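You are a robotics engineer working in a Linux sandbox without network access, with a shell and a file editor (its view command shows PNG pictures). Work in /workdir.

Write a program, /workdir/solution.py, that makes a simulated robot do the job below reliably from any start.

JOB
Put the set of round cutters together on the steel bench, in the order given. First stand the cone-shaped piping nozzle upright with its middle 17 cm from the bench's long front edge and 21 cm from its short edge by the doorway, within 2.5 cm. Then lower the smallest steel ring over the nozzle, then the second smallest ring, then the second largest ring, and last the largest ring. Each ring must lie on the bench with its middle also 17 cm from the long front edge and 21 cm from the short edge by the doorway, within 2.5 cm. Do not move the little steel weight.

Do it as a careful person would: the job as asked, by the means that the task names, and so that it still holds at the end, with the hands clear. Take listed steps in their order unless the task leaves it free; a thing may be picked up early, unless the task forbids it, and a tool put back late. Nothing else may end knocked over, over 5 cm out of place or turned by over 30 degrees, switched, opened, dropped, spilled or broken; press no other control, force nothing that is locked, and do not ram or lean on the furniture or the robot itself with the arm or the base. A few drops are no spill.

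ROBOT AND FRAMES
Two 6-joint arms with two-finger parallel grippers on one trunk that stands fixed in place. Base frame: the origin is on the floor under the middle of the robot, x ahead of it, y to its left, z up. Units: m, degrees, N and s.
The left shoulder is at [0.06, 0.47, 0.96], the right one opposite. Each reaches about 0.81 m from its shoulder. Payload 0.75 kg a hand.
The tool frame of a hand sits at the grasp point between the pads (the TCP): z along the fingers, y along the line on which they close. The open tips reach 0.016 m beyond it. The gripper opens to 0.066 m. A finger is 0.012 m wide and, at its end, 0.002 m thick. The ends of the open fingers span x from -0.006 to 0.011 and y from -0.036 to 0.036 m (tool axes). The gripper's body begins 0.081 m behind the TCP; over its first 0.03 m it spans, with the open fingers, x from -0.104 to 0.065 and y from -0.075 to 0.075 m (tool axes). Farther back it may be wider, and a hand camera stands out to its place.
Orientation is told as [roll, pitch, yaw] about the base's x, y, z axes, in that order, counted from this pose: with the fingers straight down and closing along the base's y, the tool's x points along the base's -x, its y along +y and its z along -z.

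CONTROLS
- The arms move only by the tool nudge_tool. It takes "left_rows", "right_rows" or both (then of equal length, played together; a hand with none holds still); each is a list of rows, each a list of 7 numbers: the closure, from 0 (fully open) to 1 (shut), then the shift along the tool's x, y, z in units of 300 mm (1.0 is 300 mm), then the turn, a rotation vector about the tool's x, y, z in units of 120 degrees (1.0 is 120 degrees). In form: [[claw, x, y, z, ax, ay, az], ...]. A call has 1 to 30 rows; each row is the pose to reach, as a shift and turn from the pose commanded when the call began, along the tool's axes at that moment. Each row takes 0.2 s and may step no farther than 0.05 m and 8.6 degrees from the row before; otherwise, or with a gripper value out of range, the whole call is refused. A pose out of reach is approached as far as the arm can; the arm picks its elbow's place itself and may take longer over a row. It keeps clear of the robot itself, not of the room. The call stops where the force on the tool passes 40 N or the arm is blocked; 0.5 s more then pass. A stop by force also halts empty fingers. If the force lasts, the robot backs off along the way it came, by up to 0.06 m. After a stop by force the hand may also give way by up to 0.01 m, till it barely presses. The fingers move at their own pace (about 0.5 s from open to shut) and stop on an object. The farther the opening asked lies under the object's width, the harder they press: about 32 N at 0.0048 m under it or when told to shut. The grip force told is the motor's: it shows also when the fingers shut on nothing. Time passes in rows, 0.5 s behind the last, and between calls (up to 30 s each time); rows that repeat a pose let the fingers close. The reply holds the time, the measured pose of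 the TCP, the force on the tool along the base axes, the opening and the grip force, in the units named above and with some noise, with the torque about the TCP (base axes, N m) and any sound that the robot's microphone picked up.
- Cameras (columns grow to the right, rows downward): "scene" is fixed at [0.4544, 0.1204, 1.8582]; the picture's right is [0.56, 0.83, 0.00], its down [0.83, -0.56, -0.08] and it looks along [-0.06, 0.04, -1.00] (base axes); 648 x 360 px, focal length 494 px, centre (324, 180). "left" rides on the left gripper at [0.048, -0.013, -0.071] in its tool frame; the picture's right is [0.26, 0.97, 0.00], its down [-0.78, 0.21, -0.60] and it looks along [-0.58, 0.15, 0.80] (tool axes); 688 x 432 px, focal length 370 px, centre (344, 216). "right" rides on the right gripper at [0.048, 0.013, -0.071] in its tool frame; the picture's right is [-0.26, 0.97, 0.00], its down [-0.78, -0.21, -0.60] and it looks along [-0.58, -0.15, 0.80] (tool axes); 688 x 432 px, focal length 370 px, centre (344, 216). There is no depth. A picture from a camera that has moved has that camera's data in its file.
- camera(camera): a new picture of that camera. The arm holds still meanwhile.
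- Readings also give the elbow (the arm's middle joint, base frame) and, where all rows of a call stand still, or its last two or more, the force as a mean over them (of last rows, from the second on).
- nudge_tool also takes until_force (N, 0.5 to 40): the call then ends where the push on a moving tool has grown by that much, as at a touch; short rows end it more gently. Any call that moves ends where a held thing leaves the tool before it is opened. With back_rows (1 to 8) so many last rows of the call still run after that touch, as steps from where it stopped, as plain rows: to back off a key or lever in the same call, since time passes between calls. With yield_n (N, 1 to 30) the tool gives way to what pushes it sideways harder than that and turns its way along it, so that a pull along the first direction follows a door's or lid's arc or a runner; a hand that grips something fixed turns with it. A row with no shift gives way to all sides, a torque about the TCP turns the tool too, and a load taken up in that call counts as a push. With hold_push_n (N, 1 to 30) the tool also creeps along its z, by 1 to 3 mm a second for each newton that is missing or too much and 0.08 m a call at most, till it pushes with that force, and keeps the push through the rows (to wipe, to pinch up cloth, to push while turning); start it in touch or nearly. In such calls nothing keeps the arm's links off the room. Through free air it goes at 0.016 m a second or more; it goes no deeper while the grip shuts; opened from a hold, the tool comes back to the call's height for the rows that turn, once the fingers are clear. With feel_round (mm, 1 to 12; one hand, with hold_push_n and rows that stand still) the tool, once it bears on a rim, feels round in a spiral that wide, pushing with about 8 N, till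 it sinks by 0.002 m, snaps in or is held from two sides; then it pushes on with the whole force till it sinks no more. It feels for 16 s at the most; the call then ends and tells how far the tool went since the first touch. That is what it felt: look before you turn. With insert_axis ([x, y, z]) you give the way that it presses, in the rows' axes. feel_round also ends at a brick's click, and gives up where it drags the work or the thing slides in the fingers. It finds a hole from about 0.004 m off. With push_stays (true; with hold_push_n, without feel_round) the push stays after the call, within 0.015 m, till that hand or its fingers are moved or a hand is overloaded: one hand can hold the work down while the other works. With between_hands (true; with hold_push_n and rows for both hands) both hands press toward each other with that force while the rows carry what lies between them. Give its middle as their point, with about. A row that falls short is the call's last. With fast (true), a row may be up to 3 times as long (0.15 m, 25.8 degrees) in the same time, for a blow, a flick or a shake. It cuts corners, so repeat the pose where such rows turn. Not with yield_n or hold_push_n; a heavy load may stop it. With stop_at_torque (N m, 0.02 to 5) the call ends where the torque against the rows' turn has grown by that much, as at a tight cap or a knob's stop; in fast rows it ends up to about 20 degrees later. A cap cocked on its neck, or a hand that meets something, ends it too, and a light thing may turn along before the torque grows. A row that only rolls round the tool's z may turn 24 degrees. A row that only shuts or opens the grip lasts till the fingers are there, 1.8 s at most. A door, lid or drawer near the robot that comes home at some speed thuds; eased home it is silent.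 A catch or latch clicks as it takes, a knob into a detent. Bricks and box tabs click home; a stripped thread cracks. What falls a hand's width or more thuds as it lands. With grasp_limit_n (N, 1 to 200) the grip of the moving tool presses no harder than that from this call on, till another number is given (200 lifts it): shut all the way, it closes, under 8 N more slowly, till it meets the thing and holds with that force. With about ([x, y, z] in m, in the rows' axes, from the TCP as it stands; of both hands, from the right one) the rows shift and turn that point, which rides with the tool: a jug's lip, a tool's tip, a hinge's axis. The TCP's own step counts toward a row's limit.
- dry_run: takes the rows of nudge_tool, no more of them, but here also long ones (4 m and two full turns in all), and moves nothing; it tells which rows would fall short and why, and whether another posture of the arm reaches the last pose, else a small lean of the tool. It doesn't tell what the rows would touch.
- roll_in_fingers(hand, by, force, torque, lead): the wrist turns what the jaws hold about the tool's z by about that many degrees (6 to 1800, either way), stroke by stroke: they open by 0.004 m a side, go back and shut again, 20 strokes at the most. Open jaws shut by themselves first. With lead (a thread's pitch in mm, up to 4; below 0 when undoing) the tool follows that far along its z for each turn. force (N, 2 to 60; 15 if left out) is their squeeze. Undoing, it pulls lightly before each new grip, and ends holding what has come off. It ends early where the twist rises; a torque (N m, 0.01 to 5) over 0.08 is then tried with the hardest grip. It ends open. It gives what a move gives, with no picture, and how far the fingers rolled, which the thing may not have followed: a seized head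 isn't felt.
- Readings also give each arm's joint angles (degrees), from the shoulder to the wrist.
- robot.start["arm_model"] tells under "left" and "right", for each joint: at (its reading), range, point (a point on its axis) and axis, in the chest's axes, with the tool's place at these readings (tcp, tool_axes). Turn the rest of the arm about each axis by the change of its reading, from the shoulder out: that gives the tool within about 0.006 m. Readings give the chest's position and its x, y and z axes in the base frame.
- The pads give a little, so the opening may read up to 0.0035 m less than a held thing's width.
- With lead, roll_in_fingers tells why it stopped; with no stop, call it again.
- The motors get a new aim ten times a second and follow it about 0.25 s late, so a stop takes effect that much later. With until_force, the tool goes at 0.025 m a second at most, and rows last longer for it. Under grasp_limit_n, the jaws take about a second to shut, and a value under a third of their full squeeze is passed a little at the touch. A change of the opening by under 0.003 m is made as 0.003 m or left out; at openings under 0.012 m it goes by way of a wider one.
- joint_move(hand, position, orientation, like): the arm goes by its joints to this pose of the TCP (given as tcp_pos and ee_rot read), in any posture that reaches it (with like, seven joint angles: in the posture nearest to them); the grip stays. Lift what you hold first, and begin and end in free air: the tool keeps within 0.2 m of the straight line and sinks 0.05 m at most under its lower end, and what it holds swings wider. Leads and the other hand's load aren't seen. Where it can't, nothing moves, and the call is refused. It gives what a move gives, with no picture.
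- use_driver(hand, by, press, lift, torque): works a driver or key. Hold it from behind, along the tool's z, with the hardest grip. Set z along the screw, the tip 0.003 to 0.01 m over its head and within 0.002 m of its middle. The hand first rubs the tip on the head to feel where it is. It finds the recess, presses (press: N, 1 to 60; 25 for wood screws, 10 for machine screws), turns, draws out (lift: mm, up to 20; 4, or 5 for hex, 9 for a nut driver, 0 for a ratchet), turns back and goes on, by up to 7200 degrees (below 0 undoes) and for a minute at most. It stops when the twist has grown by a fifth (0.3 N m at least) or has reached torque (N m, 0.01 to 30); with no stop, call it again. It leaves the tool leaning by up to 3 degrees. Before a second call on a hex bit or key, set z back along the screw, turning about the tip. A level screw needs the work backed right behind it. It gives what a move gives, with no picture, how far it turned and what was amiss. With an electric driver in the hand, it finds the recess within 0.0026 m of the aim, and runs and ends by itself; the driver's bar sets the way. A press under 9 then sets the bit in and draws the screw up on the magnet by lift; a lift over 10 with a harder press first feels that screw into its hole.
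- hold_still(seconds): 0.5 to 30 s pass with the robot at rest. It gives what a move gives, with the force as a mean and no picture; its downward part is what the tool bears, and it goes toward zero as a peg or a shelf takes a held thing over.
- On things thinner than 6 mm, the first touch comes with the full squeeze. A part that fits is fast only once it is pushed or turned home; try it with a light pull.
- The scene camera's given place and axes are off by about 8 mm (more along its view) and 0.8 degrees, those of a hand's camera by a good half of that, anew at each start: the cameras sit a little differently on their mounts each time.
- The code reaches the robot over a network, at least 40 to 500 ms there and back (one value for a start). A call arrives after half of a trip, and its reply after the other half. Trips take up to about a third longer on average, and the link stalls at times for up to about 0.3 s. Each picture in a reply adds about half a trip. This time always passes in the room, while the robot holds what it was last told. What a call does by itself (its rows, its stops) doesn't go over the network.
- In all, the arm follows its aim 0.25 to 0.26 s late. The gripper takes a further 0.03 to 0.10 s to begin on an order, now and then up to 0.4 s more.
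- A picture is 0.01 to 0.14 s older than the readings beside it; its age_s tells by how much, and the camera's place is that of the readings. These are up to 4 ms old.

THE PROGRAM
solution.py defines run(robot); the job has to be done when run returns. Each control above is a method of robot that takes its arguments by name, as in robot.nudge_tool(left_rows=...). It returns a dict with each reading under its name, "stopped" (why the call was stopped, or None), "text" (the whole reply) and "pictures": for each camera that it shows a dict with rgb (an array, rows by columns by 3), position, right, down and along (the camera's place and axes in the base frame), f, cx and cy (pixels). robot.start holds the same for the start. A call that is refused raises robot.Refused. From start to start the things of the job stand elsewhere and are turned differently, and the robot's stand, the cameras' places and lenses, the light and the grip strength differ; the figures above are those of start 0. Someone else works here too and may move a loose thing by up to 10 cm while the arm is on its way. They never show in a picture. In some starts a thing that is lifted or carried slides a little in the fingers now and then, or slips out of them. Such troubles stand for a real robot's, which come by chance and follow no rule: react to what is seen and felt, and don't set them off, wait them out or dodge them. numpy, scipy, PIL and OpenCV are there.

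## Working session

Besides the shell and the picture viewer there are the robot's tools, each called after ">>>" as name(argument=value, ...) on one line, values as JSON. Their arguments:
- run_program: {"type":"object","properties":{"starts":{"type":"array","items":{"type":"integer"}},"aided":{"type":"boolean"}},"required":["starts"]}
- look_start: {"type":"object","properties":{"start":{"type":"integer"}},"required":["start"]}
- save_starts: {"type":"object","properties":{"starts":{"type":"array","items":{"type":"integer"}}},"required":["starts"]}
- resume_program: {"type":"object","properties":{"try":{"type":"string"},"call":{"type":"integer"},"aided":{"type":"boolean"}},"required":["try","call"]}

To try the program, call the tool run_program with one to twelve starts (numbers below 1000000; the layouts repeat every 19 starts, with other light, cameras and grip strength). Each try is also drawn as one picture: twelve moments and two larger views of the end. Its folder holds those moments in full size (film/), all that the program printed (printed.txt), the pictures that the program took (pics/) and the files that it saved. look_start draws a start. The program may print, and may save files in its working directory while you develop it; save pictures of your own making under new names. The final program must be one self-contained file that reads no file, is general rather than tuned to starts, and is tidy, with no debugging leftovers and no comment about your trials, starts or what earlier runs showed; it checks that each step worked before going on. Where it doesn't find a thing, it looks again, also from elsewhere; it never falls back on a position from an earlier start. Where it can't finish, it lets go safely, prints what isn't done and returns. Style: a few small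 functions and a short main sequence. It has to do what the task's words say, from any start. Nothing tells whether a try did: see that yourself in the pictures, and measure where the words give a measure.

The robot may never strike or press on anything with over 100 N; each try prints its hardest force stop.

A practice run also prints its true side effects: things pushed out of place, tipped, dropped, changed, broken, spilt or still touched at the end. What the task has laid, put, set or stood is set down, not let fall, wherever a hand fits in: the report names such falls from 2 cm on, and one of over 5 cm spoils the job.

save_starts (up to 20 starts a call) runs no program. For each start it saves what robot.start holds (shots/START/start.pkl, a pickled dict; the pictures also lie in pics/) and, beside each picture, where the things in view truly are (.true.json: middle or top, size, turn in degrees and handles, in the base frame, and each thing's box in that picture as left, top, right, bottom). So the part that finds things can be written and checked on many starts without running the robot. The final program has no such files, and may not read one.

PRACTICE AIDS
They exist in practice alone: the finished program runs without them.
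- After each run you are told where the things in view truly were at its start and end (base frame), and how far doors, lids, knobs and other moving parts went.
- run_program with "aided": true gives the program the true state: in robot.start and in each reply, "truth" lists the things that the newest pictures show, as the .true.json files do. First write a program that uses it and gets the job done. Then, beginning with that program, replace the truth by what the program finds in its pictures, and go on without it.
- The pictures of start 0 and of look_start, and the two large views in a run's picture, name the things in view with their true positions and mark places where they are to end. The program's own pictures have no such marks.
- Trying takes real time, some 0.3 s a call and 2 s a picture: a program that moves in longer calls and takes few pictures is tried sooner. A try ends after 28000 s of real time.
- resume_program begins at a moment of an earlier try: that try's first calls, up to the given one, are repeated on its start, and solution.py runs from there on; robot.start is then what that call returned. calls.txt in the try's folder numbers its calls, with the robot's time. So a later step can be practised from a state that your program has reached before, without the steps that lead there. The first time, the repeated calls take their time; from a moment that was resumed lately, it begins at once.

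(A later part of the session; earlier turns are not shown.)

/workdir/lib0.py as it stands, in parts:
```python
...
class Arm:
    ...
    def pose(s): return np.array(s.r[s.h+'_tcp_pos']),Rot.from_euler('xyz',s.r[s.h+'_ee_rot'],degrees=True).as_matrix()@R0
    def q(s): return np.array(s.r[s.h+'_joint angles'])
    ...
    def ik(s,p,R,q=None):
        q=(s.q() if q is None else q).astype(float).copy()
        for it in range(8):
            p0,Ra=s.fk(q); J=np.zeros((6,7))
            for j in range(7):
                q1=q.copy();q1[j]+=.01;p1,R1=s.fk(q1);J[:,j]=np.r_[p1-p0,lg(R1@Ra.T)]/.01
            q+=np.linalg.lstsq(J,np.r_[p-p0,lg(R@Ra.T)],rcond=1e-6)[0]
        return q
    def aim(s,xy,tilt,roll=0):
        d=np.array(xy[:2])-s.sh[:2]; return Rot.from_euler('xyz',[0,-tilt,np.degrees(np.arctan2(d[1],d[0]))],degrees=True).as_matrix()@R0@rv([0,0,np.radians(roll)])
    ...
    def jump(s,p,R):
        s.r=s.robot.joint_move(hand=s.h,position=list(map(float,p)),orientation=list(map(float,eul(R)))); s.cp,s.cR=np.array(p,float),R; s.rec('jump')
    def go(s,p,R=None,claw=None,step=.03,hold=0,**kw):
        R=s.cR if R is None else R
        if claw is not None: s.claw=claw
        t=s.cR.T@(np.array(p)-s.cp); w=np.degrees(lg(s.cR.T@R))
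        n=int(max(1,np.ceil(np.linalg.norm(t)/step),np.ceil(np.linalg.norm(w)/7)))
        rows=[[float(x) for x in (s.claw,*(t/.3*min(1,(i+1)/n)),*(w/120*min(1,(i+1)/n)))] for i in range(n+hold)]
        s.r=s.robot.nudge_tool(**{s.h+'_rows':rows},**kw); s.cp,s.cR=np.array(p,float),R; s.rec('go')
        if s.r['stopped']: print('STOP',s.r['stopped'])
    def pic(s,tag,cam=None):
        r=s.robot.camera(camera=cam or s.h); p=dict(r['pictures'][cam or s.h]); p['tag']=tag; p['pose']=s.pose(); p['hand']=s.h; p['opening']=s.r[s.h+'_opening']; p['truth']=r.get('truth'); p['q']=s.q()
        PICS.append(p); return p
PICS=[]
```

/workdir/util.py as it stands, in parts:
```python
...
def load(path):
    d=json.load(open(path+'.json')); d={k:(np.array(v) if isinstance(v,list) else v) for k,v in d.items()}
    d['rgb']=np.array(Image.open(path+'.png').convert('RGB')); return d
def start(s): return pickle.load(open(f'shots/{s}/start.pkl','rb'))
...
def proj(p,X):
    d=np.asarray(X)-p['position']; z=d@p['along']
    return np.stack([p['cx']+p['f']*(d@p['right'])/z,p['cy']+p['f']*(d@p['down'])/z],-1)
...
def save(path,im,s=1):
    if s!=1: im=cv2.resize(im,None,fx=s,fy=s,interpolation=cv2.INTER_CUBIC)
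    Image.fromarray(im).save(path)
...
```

```bash
cd /workdir; for d in $(ls -d runs/* | tail -3); do echo $d; cat $d/printed.txt; done
```

```text
runs/005_start0
star24 left 6 [0.512 0.308 1.02 ] [0.5088 0.3091 1.0237] [19.7 17.2  0.  74.4  0.  79.5  0.1]
star24 left 6 [0.527 0.303 0.987] [0.5252 0.3027 0.9949] [19.7 20.9  0.  74.3  0.1 75.3  0. ]
past44 left 22 [0.599 0.255 1.007] [0.5959 0.2562 1.006 ] [21.7 28.2  0.  63.3  0.  64.   0.1]
past44 left 22 [0.621 0.246 0.98 ] [0.6204 0.2461 0.979 ] [21.8 35.   0.  57.1  0.  63.5  0.1]
past54 left 6 [0.405 0.131 1.02 ] [0.4096 0.13   1.0062] [44.2 20.7  0.  72.2  0.  79.5 -0.4]
past54 left 6 [0.417 0.12  0.987] [0.417  0.1201 0.9917] [44.4 22.2  0.  72.9  0.  75.5 -0.3]
past64 left 12 [0.461 0.084 1.016] [0.4572 0.0841 1.0148] [44.1 30.9  0.  54.9  0.  79.8  0. ]
past64 left 12 [0.475 0.07  0.985] [0.4703 0.0721 0.9834] [44.1 35.4  0.  53.2  0.  77.2  0. ]
past74 left 6 [0.376 0.062 1.02 ] [0.3783 0.0619 1.0036] [52.1 27.9  0.  61.2  0.  83.9 -0.1]
past74 left 6 [0.386 0.049 0.987] [0.3846 0.0512 0.9932] [52.2 28.9  0.  61.8  0.  79.8 -0.1]
at [  1.4  -2.  -25.6] [ 0.09  2.79 -0.31 -0.07  0.82 -0.08] [39.8 25.2 56.9 78. ]
[0, 0, -0.005] [  2.5  -2.6 -24.5] [ 0.06  2.92 -0.68 -0.06  0.76 -0.11] [39.8 25.  58.1 76.9]
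[0, 0, -0.005] [  3.1  -2.2 -25.5] [-0.02  3.   -0.62 -0.04  0.62 -0.19] [39.8 24.8 59.3 75.9]
[0, 0, -0.005] [  2.5  -1.6 -25.2] [-0.03  2.84 -0.42 -0.04  0.57 -0.2 ] [39.8 24.7 60.5 74.8]
[0, 0, -0.005] [  2.1  -1.4 -25.5] [-0.01  2.87 -0.42 -0.04  0.65 -0.19] [39.8 24.6 61.6 73.8]
[0, 0, -0.005] [  1.4  -1.2 -25.7] [ 0.02  2.68 -0.05 -0.05  0.37 -0.15] [39.8 24.6 62.6 72.8]
[0, 0, -0.005] [  2.5  -1.8 -24. ] [ 0.    2.79 -0.49 -0.08  0.4  -0.06] [39.8 24.5 63.7 71.9]
[0, 0, -0.005] [  1.8  -1.5 -25.1] [ 0.03  2.82 -0.38 -0.09  0.46 -0.03] [39.8 24.5 64.7 70.9]
[0, 0, -0.005] [  1.6  -1.  -24.6] [-0.    2.76 -0.37 -0.08  0.51 -0.07] [39.8 24.5 65.6 69.9]
[0, 0, 0] [  1.6  -0.9 -24.6] [-0.01  2.74 -0.34 -0.07  0.5  -0.07] [39.8 24.5 65.6 69.9]
[0, 0, 0] [  1.5  -0.8 -24.5] [-0.01  2.71 -0.31 -0.07  0.5  -0.08] [39.8 24.5 65.6 69.9]
[0, 0, 0.005] [  0.6  -0.1 -28.3] [-0.01  2.66  0.45 -0.07  0.1  -0.07] [39.8 24.5 64.7 70.9]
[0, 0, 0.005] [  0.9  -0.3 -28. ] [-0.01  2.6   0.51 -0.07 -0.   -0.08] [39.8 24.5 63.7 71.9]
[0, 0, 0.005] [  0.9  -0.6 -26.5] [ 0.02  2.5   0.4  -0.08  0.1  -0.05] [39.8 24.6 62.6 72.8]
[0, 0, 0.005] [  1.1  -0.4 -27.1] [-0.02  2.36  0.76 -0.07 -0.22 -0.09] [39.8 24.6 61.6 73.8]
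[0, 0, 0.005] [  0.7  -0.1 -28.9] [-0.01  2.32  1.12 -0.07 -0.35 -0.08] [39.8 24.7 60.5 74.8]
[0, 0, 0.005] [  0.7  -0.1 -27.3] [-0.01  2.1   1.23 -0.07 -0.42 -0.09] [39.8 24.8 59.3 75.9]
[0, 0, 0] [  0.8  -0.4 -25.8] [ 0.01  2.1   0.96 -0.08 -0.25 -0.07] [39.8 24.8 59.3 75.9]
[0, 0, -0.03] [  1.6  -1.  -22.4] [-0.    2.51 -0.32 -0.08  0.41 -0.07] [39.8 24.5 65.6 69.9]
[0, 0, -0.03] [ -0.1   0.5 -21.9] [-0.01  2.19  0.14 -0.08  0.18 -0.07] [39.8 24.8 70.8 64.4]
[0, 0, 0.04] [  0.5   0.3 -26.1] [-0.04  2.27  0.71 -0.07 -0.08 -0.1 ] [39.8 24.5 63.7 71.9]
[0, 0, -0.03] [  0.7  -0.1 -20.2] [-0.01  2.21 -0.21 -0.07  0.4  -0.07] [39.8 24.6 69.2 66.2]
[0.01, 0, 0] [-2.   0.8 -8.7] [ 0.11  0.38  0.83 -0.13 -0.21  0.06] [39.1 26.4 66.4 67.3]
[-0.01, 0, 0] [  1.9  -0.1 -18.7] [-0.15  2.16 -0.36  0.08  0.3  -0.26] [39.8 24.6 69.2 66.2]
[-0.01, 0, 0] [  2.2  -1.7 -25.6] [-0.04  3.23 -0.89  0.09  0.66 -0.16] [40.6 23.  71.8 65.2]
runs/005_start14
star24 left 50 [0.616 0.147 0.975] [0.6143 0.1491 0.973 ] [30.1 29.3  0.  79.8 -0.5 18.6  0.7]
star24 left 50 [0.646 0.129 0.975] [0.6438 0.1312 0.9731] [30.1 36.1  0.  68.2 -0.1 22.9  0.1]
past44 right 38 [ 0.594 -0.163  0.987] [ 0.5912 -0.1652  0.9838] [29.9 27.1  0.  75.3 -0.3 37.1  0.3]
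past44 right 38 [ 0.621 -0.148  0.975] [ 0.6175 -0.1499  0.972 ] [29.9 33.9  0.  66.2 -0.4 39.   0.3]
past54 right 8 [ 0.412 -0.045  1.019] [ 0.413  -0.0474  1.0188] [50.2 33.5  0.  49.4 -0.3 86.2 -0.1]
past54 right 8 [ 0.423 -0.032  0.987] [ 0.4224 -0.0355  0.9856] [50.3 37.4  0.  48.7 -0.3 83.3  0. ]
past64 right 6 [ 0.394 -0.136  1.02 ] [ 0.3963 -0.1325  1.0114] [45.2 18.3  0.  75.  -0.2 79.2  0.2]
past64 right 6 [ 0.406 -0.124  0.987] [ 0.4044 -0.1251  0.994 ] [45.1 19.6  0.  76.5 -0.2 74.5  0.2]
past74 right 6 [ 0.31  -0.097  1.02 ] [ 0.3122 -0.097   1.0114] [55.9 13.   0.  82.6  0.  76.8 -0.2]
past74 right 6 [ 0.319 -0.084  0.987] [ 0.3203 -0.0843  0.9933] [56.  15.1  0.  83.2  0.  72.2 -0.1]
at [-2.1 -1.3 -8.6] [ 0.04 -0.14  1.67  0.02 -0.43 -0.36] [42.9 32.9 43.9 83.2]
[0, 0, -0.005] [-0.2  0.  -4.5] [ 0.01  0.45 -0.06 -0.    0.31 -0.28] [42.9 32.5 45.5 82. ]
[0, 0, -0.005] [ 0.3  0.4 -6.3] [ 0.01  0.67 -0.11  0.    0.24 -0.29] [42.9 32.2 47.1 80.8]
[0, 0, -0.005] [ 0.6  0.4 -8.2] [-0.01  0.87 -0.14  0.01  0.26 -0.31] [42.9 31.9 48.5 79.6]
[0, 0, -0.005] [  0.5   0.2 -12.2] [-0.02  1.19 -0.01  0.01  0.32 -0.32] [42.9 31.7 49.9 78.5]
[0, 0, -0.005] [  1.    0.6 -12.4] [-0.03  1.3  -0.14  0.01  0.24 -0.32] [42.9 31.5 51.2 77.4]
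[0, 0, -0.005] [  0.7   0.4 -12.9] [-0.01  1.41 -0.27 -0.03  0.46 -0.2 ] [42.9 31.3 52.4 76.3]
[0, 0, -0.005] [  1.2   0.8 -13.2] [-0.01  1.51 -0.37 -0.03  0.36 -0.21] [42.9 31.2 53.6 75.2]
[0, 0, -0.005] [  0.6   0.  -16.7] [-0.03  1.59  0.08 -0.02  0.23 -0.23] [42.9 31.1 54.8 74.2]
[0, 0, 0] [  0.6   0.  -16.8] [-0.03  1.59  0.11 -0.02  0.21 -0.23] [42.9 31.1 54.8 74.2]
[0, 0, 0] [  0.6  -0.1 -16.9] [-0.04  1.57  0.16 -0.02  0.17 -0.24] [42.9 31.1 54.8 74.2]
[0, 0, 0.005] [ -0.5  -1.  -22. ] [-0.03  1.34  1.45 -0.03 -0.6  -0.23] [42.9 31.2 53.6 75.2]
[0, 0, 0.005] [  0.2  -0.5 -20. ] [-0.04  1.36  1.09 -0.02 -0.45 -0.24] [42.9 31.3 52.4 76.3]
[0, 0, 0.005] [ -0.3  -0.8 -19.3] [-0.03  1.15  1.32 -0.03 -0.47 -0.23] [42.9 31.5 51.2 77.4]
[0, 0, 0.005] [ -0.5  -0.6 -18.7] [ 0.    1.    1.49 -0.04 -0.58 -0.19] [42.9 31.7 49.9 78.5]
[0, 0, 0.005] [ -0.5  -0.6 -16.2] [ 0.    0.81  1.36 -0.03 -0.48 -0.19] [42.9 31.9 48.5 79.6]
[0, 0, 0.005] [ -0.3  -0.5 -14.3] [-0.01  0.69  1.26 -0.03 -0.45 -0.2 ] [42.9 32.2 47.1 80.8]
[0, 0, 0] [ -0.3  -0.5 -13.9] [-0.01  0.71  1.15 -0.03 -0.36 -0.2 ] [42.9 32.2 47.1 80.8]
[0, 0, -0.03] [  1.1   0.4 -13.8] [-0.04  1.53 -0.3  -0.02  0.37 -0.23] [42.9 31.1 54.8 74.2]
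[0, 0, -0.03] [  0.9  -0.3 -14.4] [-0.07  1.54 -0.2  -0.05  0.27 -0.16] [42.9 30.9 60.8 68.3]
[0, 0, 0.04] [  0.   -0.5 -17.9] [-0.03  1.36  0.69 -0.03 -0.05 -0.22] [42.9 31.3 52.4 76.3]
[0, 0, -0.03] [  1.2   0.1 -14.9] [-0.06  1.61 -0.22 -0.05  0.22 -0.15] [42.9 30.9 58.9 70.2]
[0.01, 0, 0] [-3.  -0.6 -9.1] [ 0.22  0.23  1.1  -0.19 -0.23  0.25] [42.1 32.8 55.7 71.6]
[-0.01, 0, 0] [  1.3  -0.5 -20.9] [-0.15  2.15 -0.14  0.09  0.3  -0.28] [42.9 30.9 58.9 70.2]
[-0.01, 0, 0] [  1.6  -0.8 -25.3] [-0.18  2.6  -0.12  0.02  0.32 -0.28] [43.7 29.1 62.  69. ]
runs/005_start5
star24 left 46 [0.611 0.153 0.976] [0.6081 0.1571 0.9719] [29.7 28.6  0.  78.9 -0.1 24.2  0.1]
star24 left 46 [0.64  0.136 0.975] [0.6373 0.1396 0.9709] [29.8 35.5  0.  67.4  0.1 28.4 -0.2]
past44 right 48 [ 0.567 -0.076  0.975] [ 0.5654 -0.0818  0.9717] [37.4 29.2  0.  79.1  0.7 21.3 -0.9]
past44 right 48 [ 0.594 -0.056  0.975] [ 0.5923 -0.0599  0.9733] [37.5 36.1  0.  67.1  0.7 25.9 -0.9]
past54 right 6 [ 0.458 -0.091  1.02 ] [ 0.4592 -0.0919  1.02  ] [43.5 35.1  0.  46.1 -0.1 89.5 -0.1]
past54 right 6 [ 0.469 -0.08   0.987] [ 0.4691 -0.0821  0.9883] [43.5 38.8  0.  45.6 -0.1 86.7  0. ]
past64 right 6 [ 0.498 -0.167  1.02 ] [ 0.4995 -0.1631  1.0021] [34.9 32.8  0.  53.3  0.2 87.   0.1]
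past64 right 6 [ 0.511 -0.158  0.987] [ 0.5107 -0.1572  0.9922] [34.8 33.8  0.  53.7 -0.1 83.2  0.1]
past74 right 6 [ 0.412 -0.173  1.02 ] [ 0.4157 -0.1739  1.0087] [39.8 15.6  0.  79.4  0.  77.5 -0.1]
past74 right 6 [ 0.424 -0.163  0.987] [ 0.4243 -0.1649  0.993 ] [39.9 16.9  0.  80.7  0.  72.7  0. ]
at [ 0.6 -2.9 -8.6] [-0.25  0.39  0.72 -0.01  0.19  0.02] [42.9 32.9 43.9 83.2]
[0, 0, -0.005] [ 1.8 -1.2 -8. ] [-0.2   0.67  0.2  -0.02  0.03  0.07] [42.9 32.5 45.6 81.9]
[0, 0, -0.005] [ 2.2 -0.9 -9.5] [-0.22  0.99 -0.1   0.02  0.21 -0.05] [42.9 32.2 47.1 80.7]
[0, 0, -0.005] [  1.7  -0.8 -15.6] [-0.17  1.28  0.44  0.   -0.02 -0.  ] [42.9 31.9 48.5 79.6]
[0, 0, -0.005] [  1.9  -0.5 -17.3] [-0.16  1.48  0.41 -0.   -0.09  0.01] [42.9 31.7 49.9 78.4]
[0, 0, -0.005] [  2.1  -0.5 -16.5] [-0.18  1.59  0.06  0.    0.15 -0.01] [42.9 31.5 51.2 77.3]
[0, 0, -0.005] [  2.2  -0.4 -17.7] [-0.18  1.74  0.01  0.    0.14 -0.01] [42.9 31.3 52.5 76.3]
[0, 0, -0.005] [  1.5  -0.7 -20.7] [-0.15  1.91  0.21 -0.01  0.17  0.02] [42.9 31.2 53.7 75.2]
[0, 0, -0.005] [  1.7  -0.8 -20.8] [-0.17  1.89  0.29  0.    0.02 -0.  ] [42.9 31.1 54.8 74.2]
[0, 0, 0] [  1.6  -0.8 -20.9] [-0.17  1.87  0.34 -0.   -0.01  0.01] [42.9 31.1 54.8 74.2]
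[0, 0, 0] [  1.5  -0.8 -20.9] [-0.16  1.85  0.38 -0.   -0.03  0.01] [42.9 31.1 54.8 74.2]
[0, 0, 0.005] [  0.8  -1.1 -25.5] [-0.13  1.82  1.24 -0.01 -0.57  0.04] [42.9 31.2 53.7 75.2]
[0, 0, 0.005] [  0.8  -0.7 -23.8] [-0.1   1.66  1.24 -0.02 -0.6   0.08] [42.9 31.3 52.5 76.3]
[0, 0, 0.005] [  1.   -0.5 -22.1] [-0.1   1.51  1.21 -0.02 -0.62  0.08] [42.9 31.5 51.2 77.3]
[0, 0, 0.005] [  0.7  -0.5 -19.8] [-0.07  1.24  1.28 -0.03 -0.62  0.1 ] [42.9 31.7 49.9 78.4]
[0, 0, 0.005] [  0.5  -1.  -19.2] [-0.11  1.05  1.5   0.01 -0.65 -0.04] [42.9 31.9 48.5 79.6]
[0, 0, 0.005] [  0.5  -0.5 -14.9] [-0.07  0.84  1.11 -0.   -0.45  0.  ] [42.9 32.2 47.1 80.7]
[0, 0, 0] [  0.4  -0.4 -14.9] [-0.05  0.73  1.32 -0.01 -0.65  0.02] [42.9 32.2 47.1 80.7]
[0, 0, -0.03] [  1.4   0.5 -18.5] [-0.06  1.91 -0.15 -0.01  0.23  0.02] [42.9 31.1 54.8 74.2]
[0, 0, -0.03] [  0.7  -0.4 -18.3] [-0.08  1.86 -0.09  0.    0.23 -0.01] [42.9 30.9 60.8 68.3]
[0, 0, 0.04] [  0.6   0.1 -20.2] [-0.03  1.55  0.8  -0.01 -0.35  0.05] [42.9 31.3 52.5 76.3]
[0, 0, -0.03] [  0.5  -0.6 -20.5] [-0.08  1.89  0.23  0.    0.08 -0.01] [42.9 30.9 59.  70.2]
[0.01, 0, 0] [-2.  -0.9 -7.9] [ 0.1   0.11  1.14 -0.11 -0.45  0.  ] [42.1 32.8 55.7 71.5]
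[-0.01, 0, 0] [  0.9  -1.1 -22.2] [-0.2   1.98  0.38  0.18 -0.06 -0.28] [42.9 30.9 59.  70.2]
[-0.01, 0, 0] [  1.5  -0.6 -27. ] [-0.2   2.72 -0.02  0.14  0.2  -0.35] [43.7 29.1 62.  69. ]
```

```bash
cd /workdir; cat > offs.py <<'E'
import pickle,numpy as np,sys
from util import *
from lib0 import *
class Rb: pass
rows=[]
for s in (0,5,14):
    logs,P=pickle.load(open(f'runs/005_start{s}/data.pkl','rb'))
    rb=Rb(); rb.start=start(s)
    for h,log in zip(('left','right'),logs):
        A=Arm(rb,h); prev=None
        for l in log:
            A.r=l['r']; q=A.ik(*A.pose()); qc=A.ik(l['cp'],l['cR'])
            if prev is not None: rows.append((s,h[0],np.linalg.norm(A.pose()[0][:2]-A.sh[:2]),q,q-prev,q-qc))
            prev=q
for j,name in ((1,'shoulder'),(3,'elbow'),(5,'wrist'),(0,'waist')):
    for sg in(1,-1):
        L=sorted([(r[2],r[5][j],r[4][j],r[0]) for r in rows if r[4][j]*sg>1])
        print(name,sg,' '.join('%.2f:%.1f'%(a,b) for a,b,c,d in L))
ims=[]
for s in (0,5,14):
    logs,P=pickle.load(open(f'runs/005_start{s}/data.pkl','rb'))
    ims.append([p['rgb'] for p in P])
save('pics/a.png',np.vstack([np.hstack([ims[0][i],ims[0][i+1]]) for i in (1,3,7,9)]))
save('pics/b.png',np.vstack([np.hstack([ims[k][i],ims[k][i+1]]) for k,i in ((1,1),(1,3),(2,1),(2,3))]))
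E
python3 offs.py
```

```text
shoulder 1 0.47:0.5 0.48:-0.0 0.48:0.1 0.49:0.1 0.49:0.0 0.50:0.6 0.55:0.3 0.55:0.5 0.55:0.4 0.56:0.5 0.57:0.4 0.57:1.5 0.57:-0.1 0.57:-0.1 0.57:0.3 0.57:0.4 0.57:-0.1 0.58:0.5 0.60:1.2 0.61:0.4 0.63:0.3 0.64:0.2 0.64:0.4 0.64:0.1 0.67:0.2 0.67:332.6 0.67:0.0 0.67:0.3 0.68:-320.5
shoulder -1 0.25:-0.4 0.25:-0.3 0.25:1.0 0.25:1.0 0.25:1.6 0.26:1.5 0.26:-6.0 0.26:-3.7 0.32:1.5 0.37:1.8 0.37:1.7 0.40:1.8 0.41:2.1 0.45:2.1 0.46:2.4 0.48:2.6 0.49:2.8 0.50:2.5 0.52:2.5 0.54:3.2 0.55:2.8 0.55:0.5 0.57:2.6 0.57:2.7
elbow 1 0.25:0.8 0.25:1.1 0.25:0.6 0.25:0.4 0.26:0.1 0.26:40.8 0.26:44.6 0.32:0.1 0.37:-0.0 0.37:-0.1 0.40:-0.2 0.41:-0.2 0.45:-0.0 0.46:-0.0 0.48:0.4 0.48:-0.9 0.49:0.1 0.49:-0.3 0.50:-0.3 0.52:0.3 0.54:-0.7 0.54:-0.9 0.55:0.1 0.55:-0.2 0.55:-0.4 0.55:-0.1 0.55:-0.3 0.55:-0.4 0.55:-0.3 0.55:-0.4 0.55:-0.4 0.55:-0.6 0.57:-0.1 0.57:-0.0 0.57:0.4 0.57:0.2 0.57:-0.1 0.57:0.1 0.57:-0.2 0.57:-0.1 0.57:-0.0 0.57:-0.1 0.57:0.2 0.57:-0.1 0.57:0.2 0.57:-0.3 0.57:0.3 0.57:0.4 0.57:-0.2 0.57:-0.3 0.57:-0.1 0.57:-0.1 0.57:0.4 0.57:-0.4 0.57:0.0 0.57:-0.1
elbow -1 0.25:0.9 0.46:0.9 0.48:1.2 0.48:0.6 0.49:1.3 0.49:0.9 0.50:1.1 0.53:2.1 0.55:0.7 0.55:1.2 0.55:0.4 0.55:0.9 0.55:0.6 0.55:0.6 0.55:0.8 0.55:0.8 0.57:-1.3 0.57:1.9 0.57:1.7 0.57:1.1 0.57:0.7 0.57:1.4 0.57:1.5 0.57:1.3 0.57:1.3 0.57:0.7 0.57:1.1 0.57:1.5 0.57:1.1 0.57:1.2 0.57:1.3 0.57:1.2 0.57:0.8 0.57:2.0 0.58:0.5 0.58:1.1 0.58:1.1 0.60:-0.8 0.60:0.5 0.61:0.8 0.63:1.0 0.64:1.1 0.64:0.4 0.64:1.5 0.65:1.1 0.67:1.4 0.67:1.3 0.67:-656.4 0.67:1.4 0.67:0.9 0.68:1.0 0.68:650.1 0.68:1.0
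wrist 1 0.25:0.2 0.25:-0.3 0.25:0.0 0.25:-0.2 0.25:-0.1 0.26:-0.6 0.46:-0.3 0.48:-0.5 0.49:-0.4 0.49:-0.1 0.49:-0.2 0.50:-0.6 0.53:-0.9 0.55:-0.1 0.55:0.1 0.55:-0.3 0.55:-0.4 0.55:-0.1 0.57:0.6 0.57:-0.8 0.57:-0.4 0.57:0.2 0.57:-0.5 0.57:-0.5 0.57:-0.4 0.57:-0.0 0.57:-0.4 0.57:-0.6 0.57:-0.5 0.57:-0.6 0.57:-0.6 0.57:-0.6 0.57:-0.3 0.57:-0.6 0.60:0.0 0.64:-0.5 0.65:-0.4 0.67:-0.4 0.67:-0.4 0.67:307.8 0.67:-0.4 0.67:-0.0 0.68:-0.0 0.68:-348.2 0.68:-0.2
wrist -1 0.26:-50.4 0.26:-58.0 0.32:0.2 0.37:0.2 0.37:0.3 0.40:0.5 0.41:0.5 0.45:0.3 0.46:0.1 0.47:0.5 0.48:-0.1 0.48:0.7 0.48:0.3 0.49:0.3 0.49:0.5 0.50:0.3 0.50:0.3 0.52:0.1 0.53:-0.1 0.54:0.6 0.55:0.2 0.55:0.4 0.55:0.4 0.55:0.4 0.55:0.6 0.55:0.8 0.55:0.6 0.55:0.8 0.55:0.6 0.55:0.4 0.56:0.3 0.57:0.2 0.57:0.3 0.57:0.5 0.57:0.1 0.57:0.2 0.57:0.2 0.57:0.3 0.57:0.2 0.57:0.3 0.57:0.0 0.57:0.3 0.57:0.2 0.57:-0.0 0.57:0.0 0.57:0.2 0.57:0.4 0.57:0.2 0.57:0.2 0.57:-0.1 0.57:0.4 0.57:0.1 0.57:0.2 0.58:0.6 0.61:0.2 0.63:0.3 0.64:0.2 0.64:0.8
waist 1 0.25:-0.5 0.25:-0.3 0.45:-0.3 0.46:-0.3 0.48:-0.0 0.49:-0.3 0.52:-0.2 0.55:-0.1 0.55:-0.1 0.57:-0.3 0.58:-0.0 0.61:0.0 0.63:-0.2 0.64:-0.4 0.64:-0.1
waist -1 0.25:0.3 0.25:0.7 0.25:0.8 0.26:0.5 0.26:-4.0 0.26:-4.2 0.48:0.2 0.54:0.2 0.55:0.1 0.57:0.0
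```

View /workdir/pics/a.png

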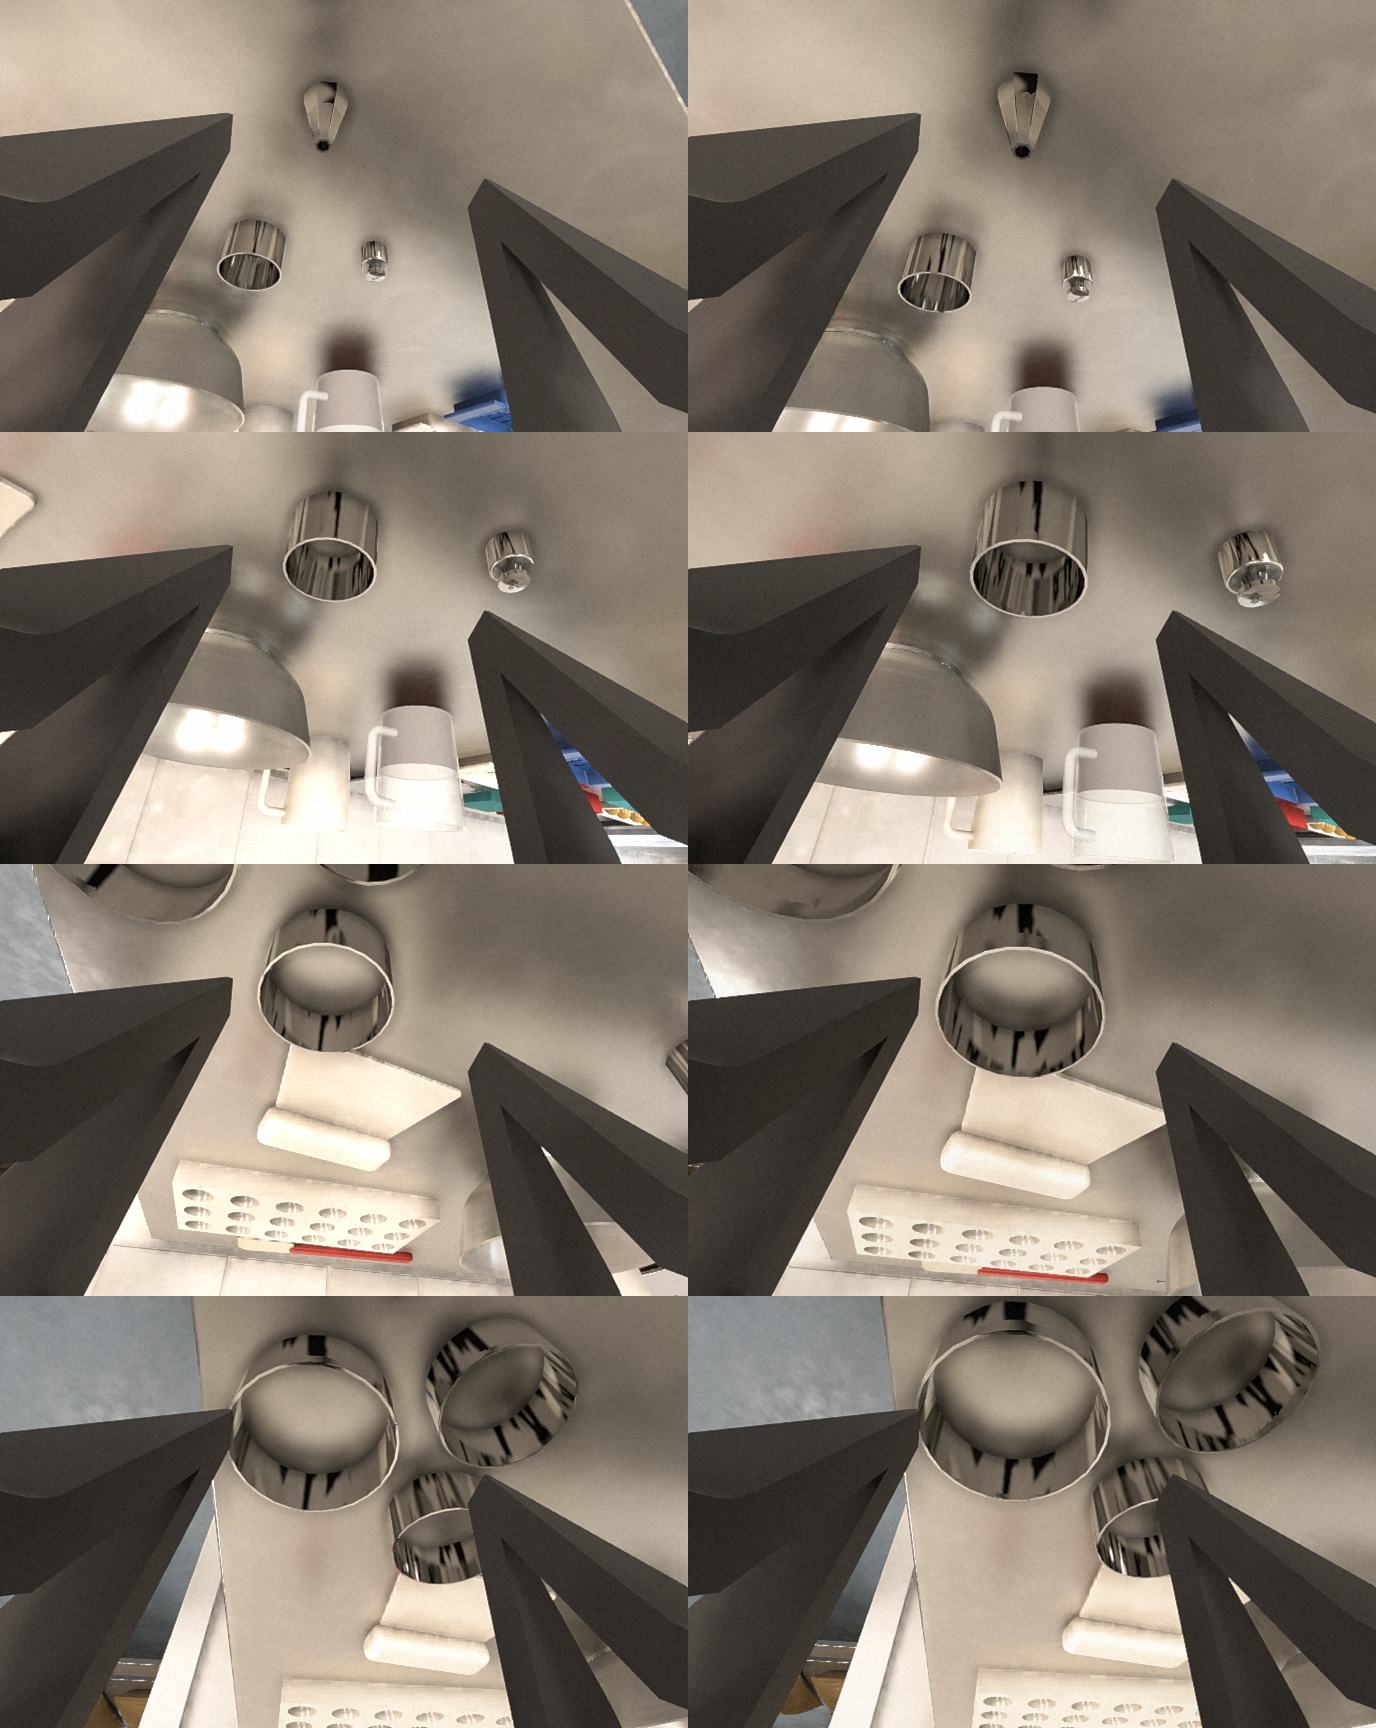

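View /workdir/pics/b.png

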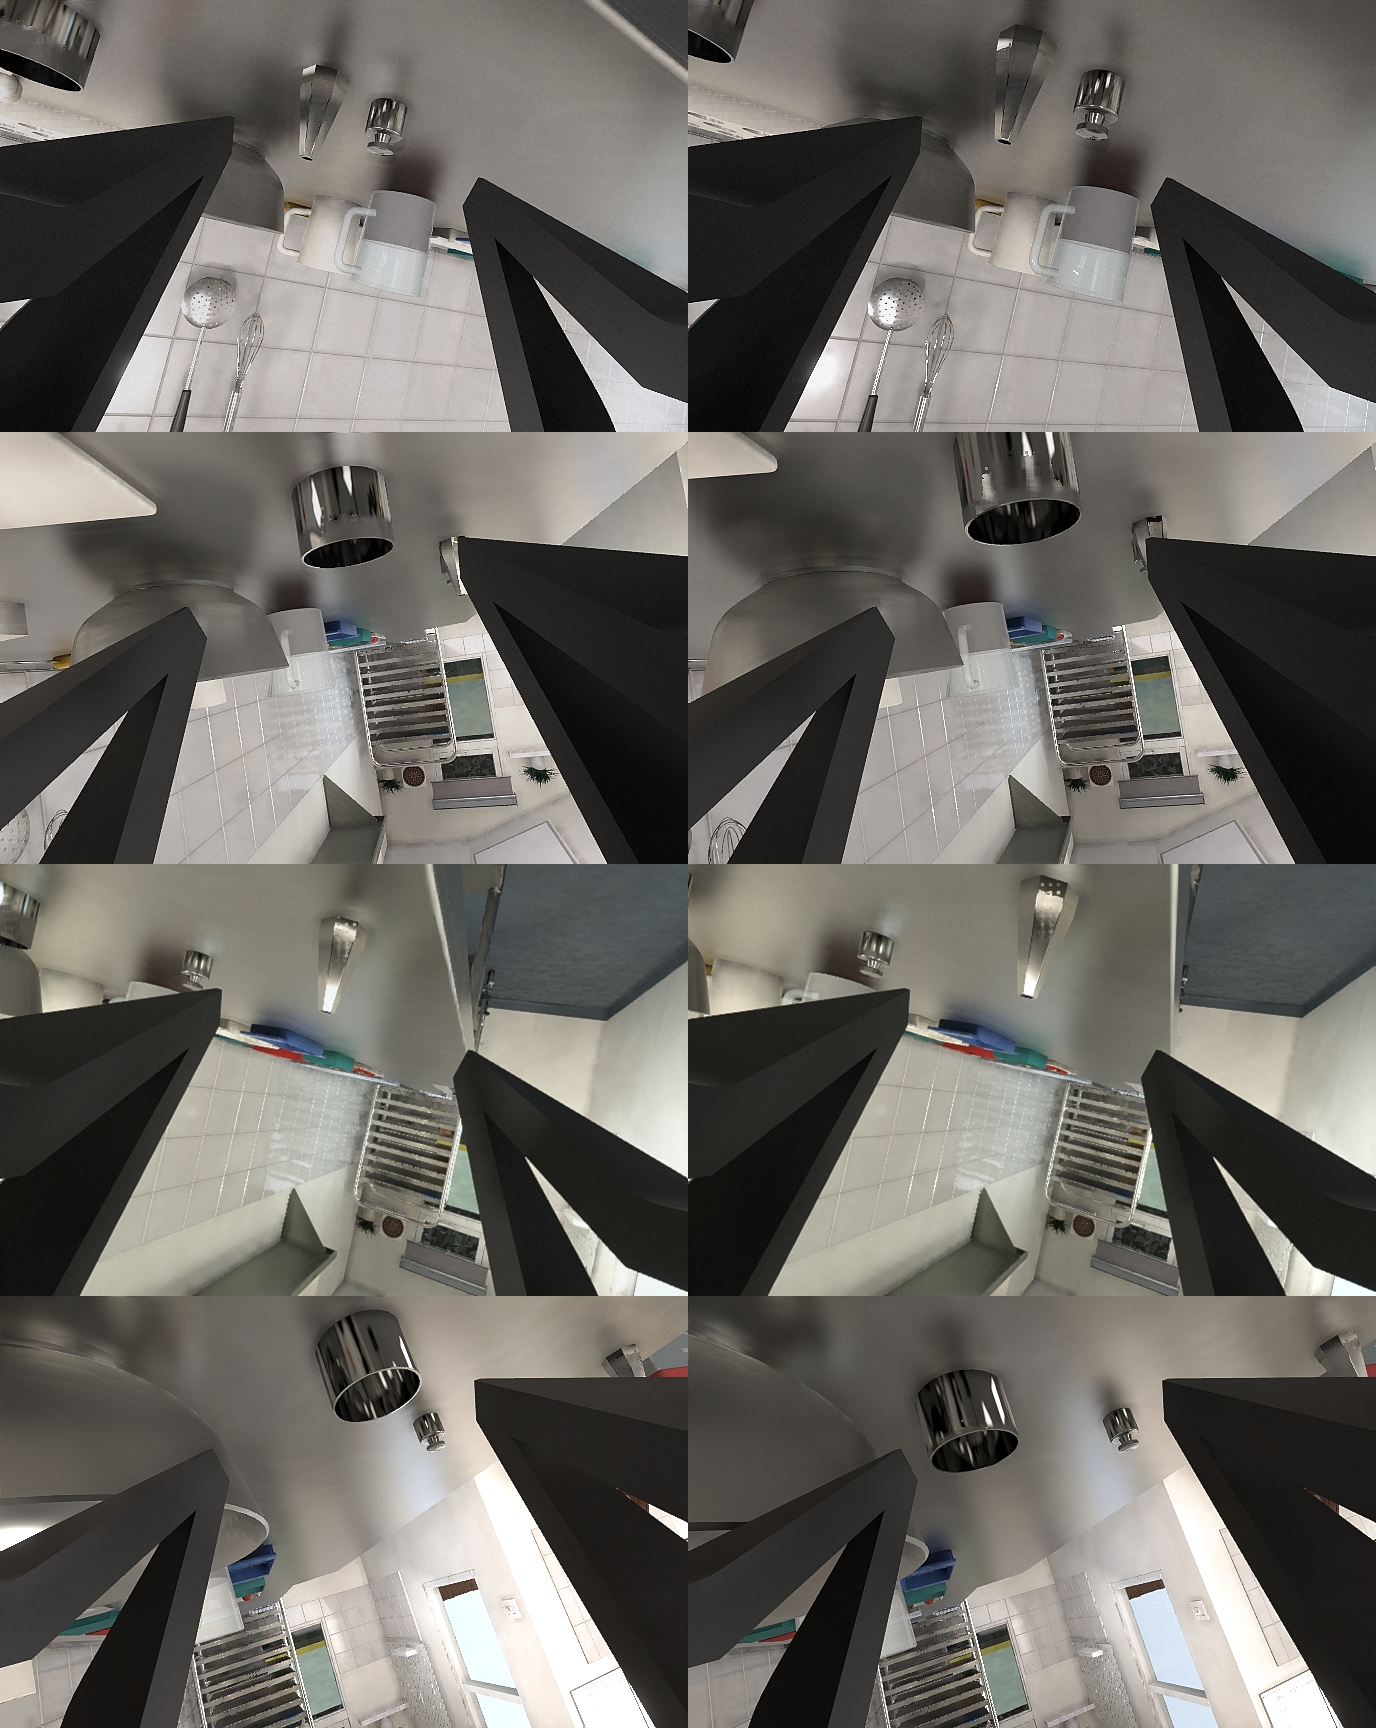

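```bash
cd /workdir; cat lib0.py > solution.py; cat >> solution.py <<'E'
def run(robot):
    L=Arm(robot,'left'); L.jump(L.cp,L.cR)
    p=np.array([.52,.14,1.3]); L.go(np.array([.42,.22,1.2]),L.aim(p,45)); L.go(p,L.aim(p,90))
    for roll,claw in ((0,0),(0,.9),(90,.9),(90,0),(170,0),(170,.9)):
        L.go(p,L.aim(p,90,roll),claw=claw,hold=3); L.pic('g','scene'); print(L.pose(),L.q())
    pickle.dump(([L.log],PICS),open('data.pkl','wb'))
E
```

```text
(no output)
```

>>> run_program(starts=[0])

```text
start 0: the program ran to its end; ended at 21 s after 15 calls; force stops 0; side effects: none; picture: runs/006_start0/film.png
truly, at the start (base frame, m): star piping nozzle middle [0.546, 0.296, 0.921], turned -176.0 degrees; main bench top [1.039, 0.403, 0.9], turned -45.0 degrees; pastry ring middle [0.654, 0.233, 0.915], turned 44.0 degrees; pastry ring middle [0.431, 0.106, 0.915], turned -43.0 degrees; pastry ring middle [0.494, 0.052, 0.915], turned 42.0 degrees; pastry ring middle [0.398, 0.033, 0.915], turned -45.0 degrees; bench scraper middle [0.604, 0.005, 0.911], turned -55.0 degrees; test weight middle [0.67, 0.32, 0.913], turned -45.0 degrees
truly, at the end (base frame, m): star piping nozzle middle [0.546, 0.296, 0.921], turned -176.0 degrees; main bench top [1.039, 0.403, 0.9], turned -45.0 degrees; pastry ring middle [0.654, 0.233, 0.915], turned 44.0 degrees; pastry ring middle [0.431, 0.106, 0.915], turned -43.0 degrees; pastry ring middle [0.494, 0.052, 0.915], turned 42.0 degrees; pastry ring middle [0.398, 0.033, 0.915], turned -45.0 degrees; bench scraper middle [0.604, 0.005, 0.911], turned -55.0 degrees; test weight middle [0.67, 0.32, 0.913], turned -45.0 degrees; mixing bowl middle [0.791, 0.115, 0.938], turned -135.0 degrees
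(array([0.5214, 0.1406, 1.292 ]), array([[-0.0192002 ,  0.57929263,  0.81489349],
       [ 0.01510906,  0.81511878, -0.57909679],
       [-0.99970149,  0.00119351, -0.02440301]])) [35.5  1.9  0.  80.6 -0.7  8.9  0.5]
(array([0.5219, 0.141 , 1.2931]), array([[-0.01188022,  0.57787883,  0.8160361 ],
       [ 0.01278464,  0.81611477, -0.57774841],
       [-0.9998477 ,  0.00356895, -0.01708359]])) [35.6  2.   0.  80.5 -1.9  8.6  1.6]
(array([0.5214, 0.1395, 1.2934]), array([[ 0.58069942,  0.016235  ,  0.81395615],
       [ 0.81411056, -0.0072933 , -0.58066411],
       [-0.00349065,  0.9998416 , -0.0174523 ]])) [ 35.7   2.1   0.   80.4  -1.4   8.5 -88.4]
(array([0.5219, 0.1399, 1.2934]), array([[ 0.5778541 ,  0.01222677,  0.81604849],
       [ 0.81613262, -0.01293342, -0.57771989],
       [ 0.00349065,  0.9998416 , -0.0174523 ]])) [ 35.7   2.1   0.   80.4  -3.2   8.5 -87.1]
(array([0.5208, 0.1378, 1.294 ]), array([[ 0.11138656, -0.57523755,  0.81036707],
       [ 0.13321683, -0.79943868, -0.58579098],
       [ 0.98480775,  0.17320377, -0.0124154 ]])) [  35.7    2.2    0.    80.4    0.9    8.1 -170.9]
(array([0.5221, 0.1394, 1.2931]), array([[ 0.11231387, -0.56806883,  0.81528118],
       [ 0.13243597, -0.80459504, -0.57886747],
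       [ 0.98480775,  0.17298739, -0.01513444]])) [  35.7    2.2    0.    80.4   -3.     8.2 -167.2]
```

```bash
cd /workdir; python3 -c "
import pickle,numpy as np,cv2
from util import *
_,P=pickle.load(open('runs/006_start0/data.pkl','rb'))
ims=[]
for i in (0,1,3,4):
    p=P[i]; pos,R=p['pose']; ax=0 if i==3 else 1
    a=np.arange(-.125,.125,.0004); z=np.arange(-.22,.03,.0004)
    X=pos+a[None,:,None]*R[:,ax]+z[:,None,None]*R[:,2]
    uv=(proj(p,X)-.5).astype(np.float32); im=cv2.remap(p['rgb'],uv[...,0],uv[...,1],cv2.INTER_CUBIC); im=(255*(im/255.)**.6).astype(np.uint8)
    for v in np.arange(-.12,.121,.02): k=int((v+.125)/.0004); im[::3,k]=(255,0,0) if abs(v)>.001 else (0,0,255)
    for v in np.arange(-.2,.021,.02): k=int((v+.22)/.0004); im[k,::3]=(255,0,0) if abs(v)>.001 else (0,0,255)
    ims.append(im); print(R.T@(p['position']-pos))
save('pics/a.png',np.vstack([np.hstack(ims[:2]),np.hstack(ims[2:])]))
"
```

```text
[-0.56504977 -0.05460224 -0.05671709]
[-0.56447538 -0.05380197 -0.05283476]
[-0.05294822  0.56413743 -0.05367479]
[ 0.54591449  0.14982758 -0.05062038]
```

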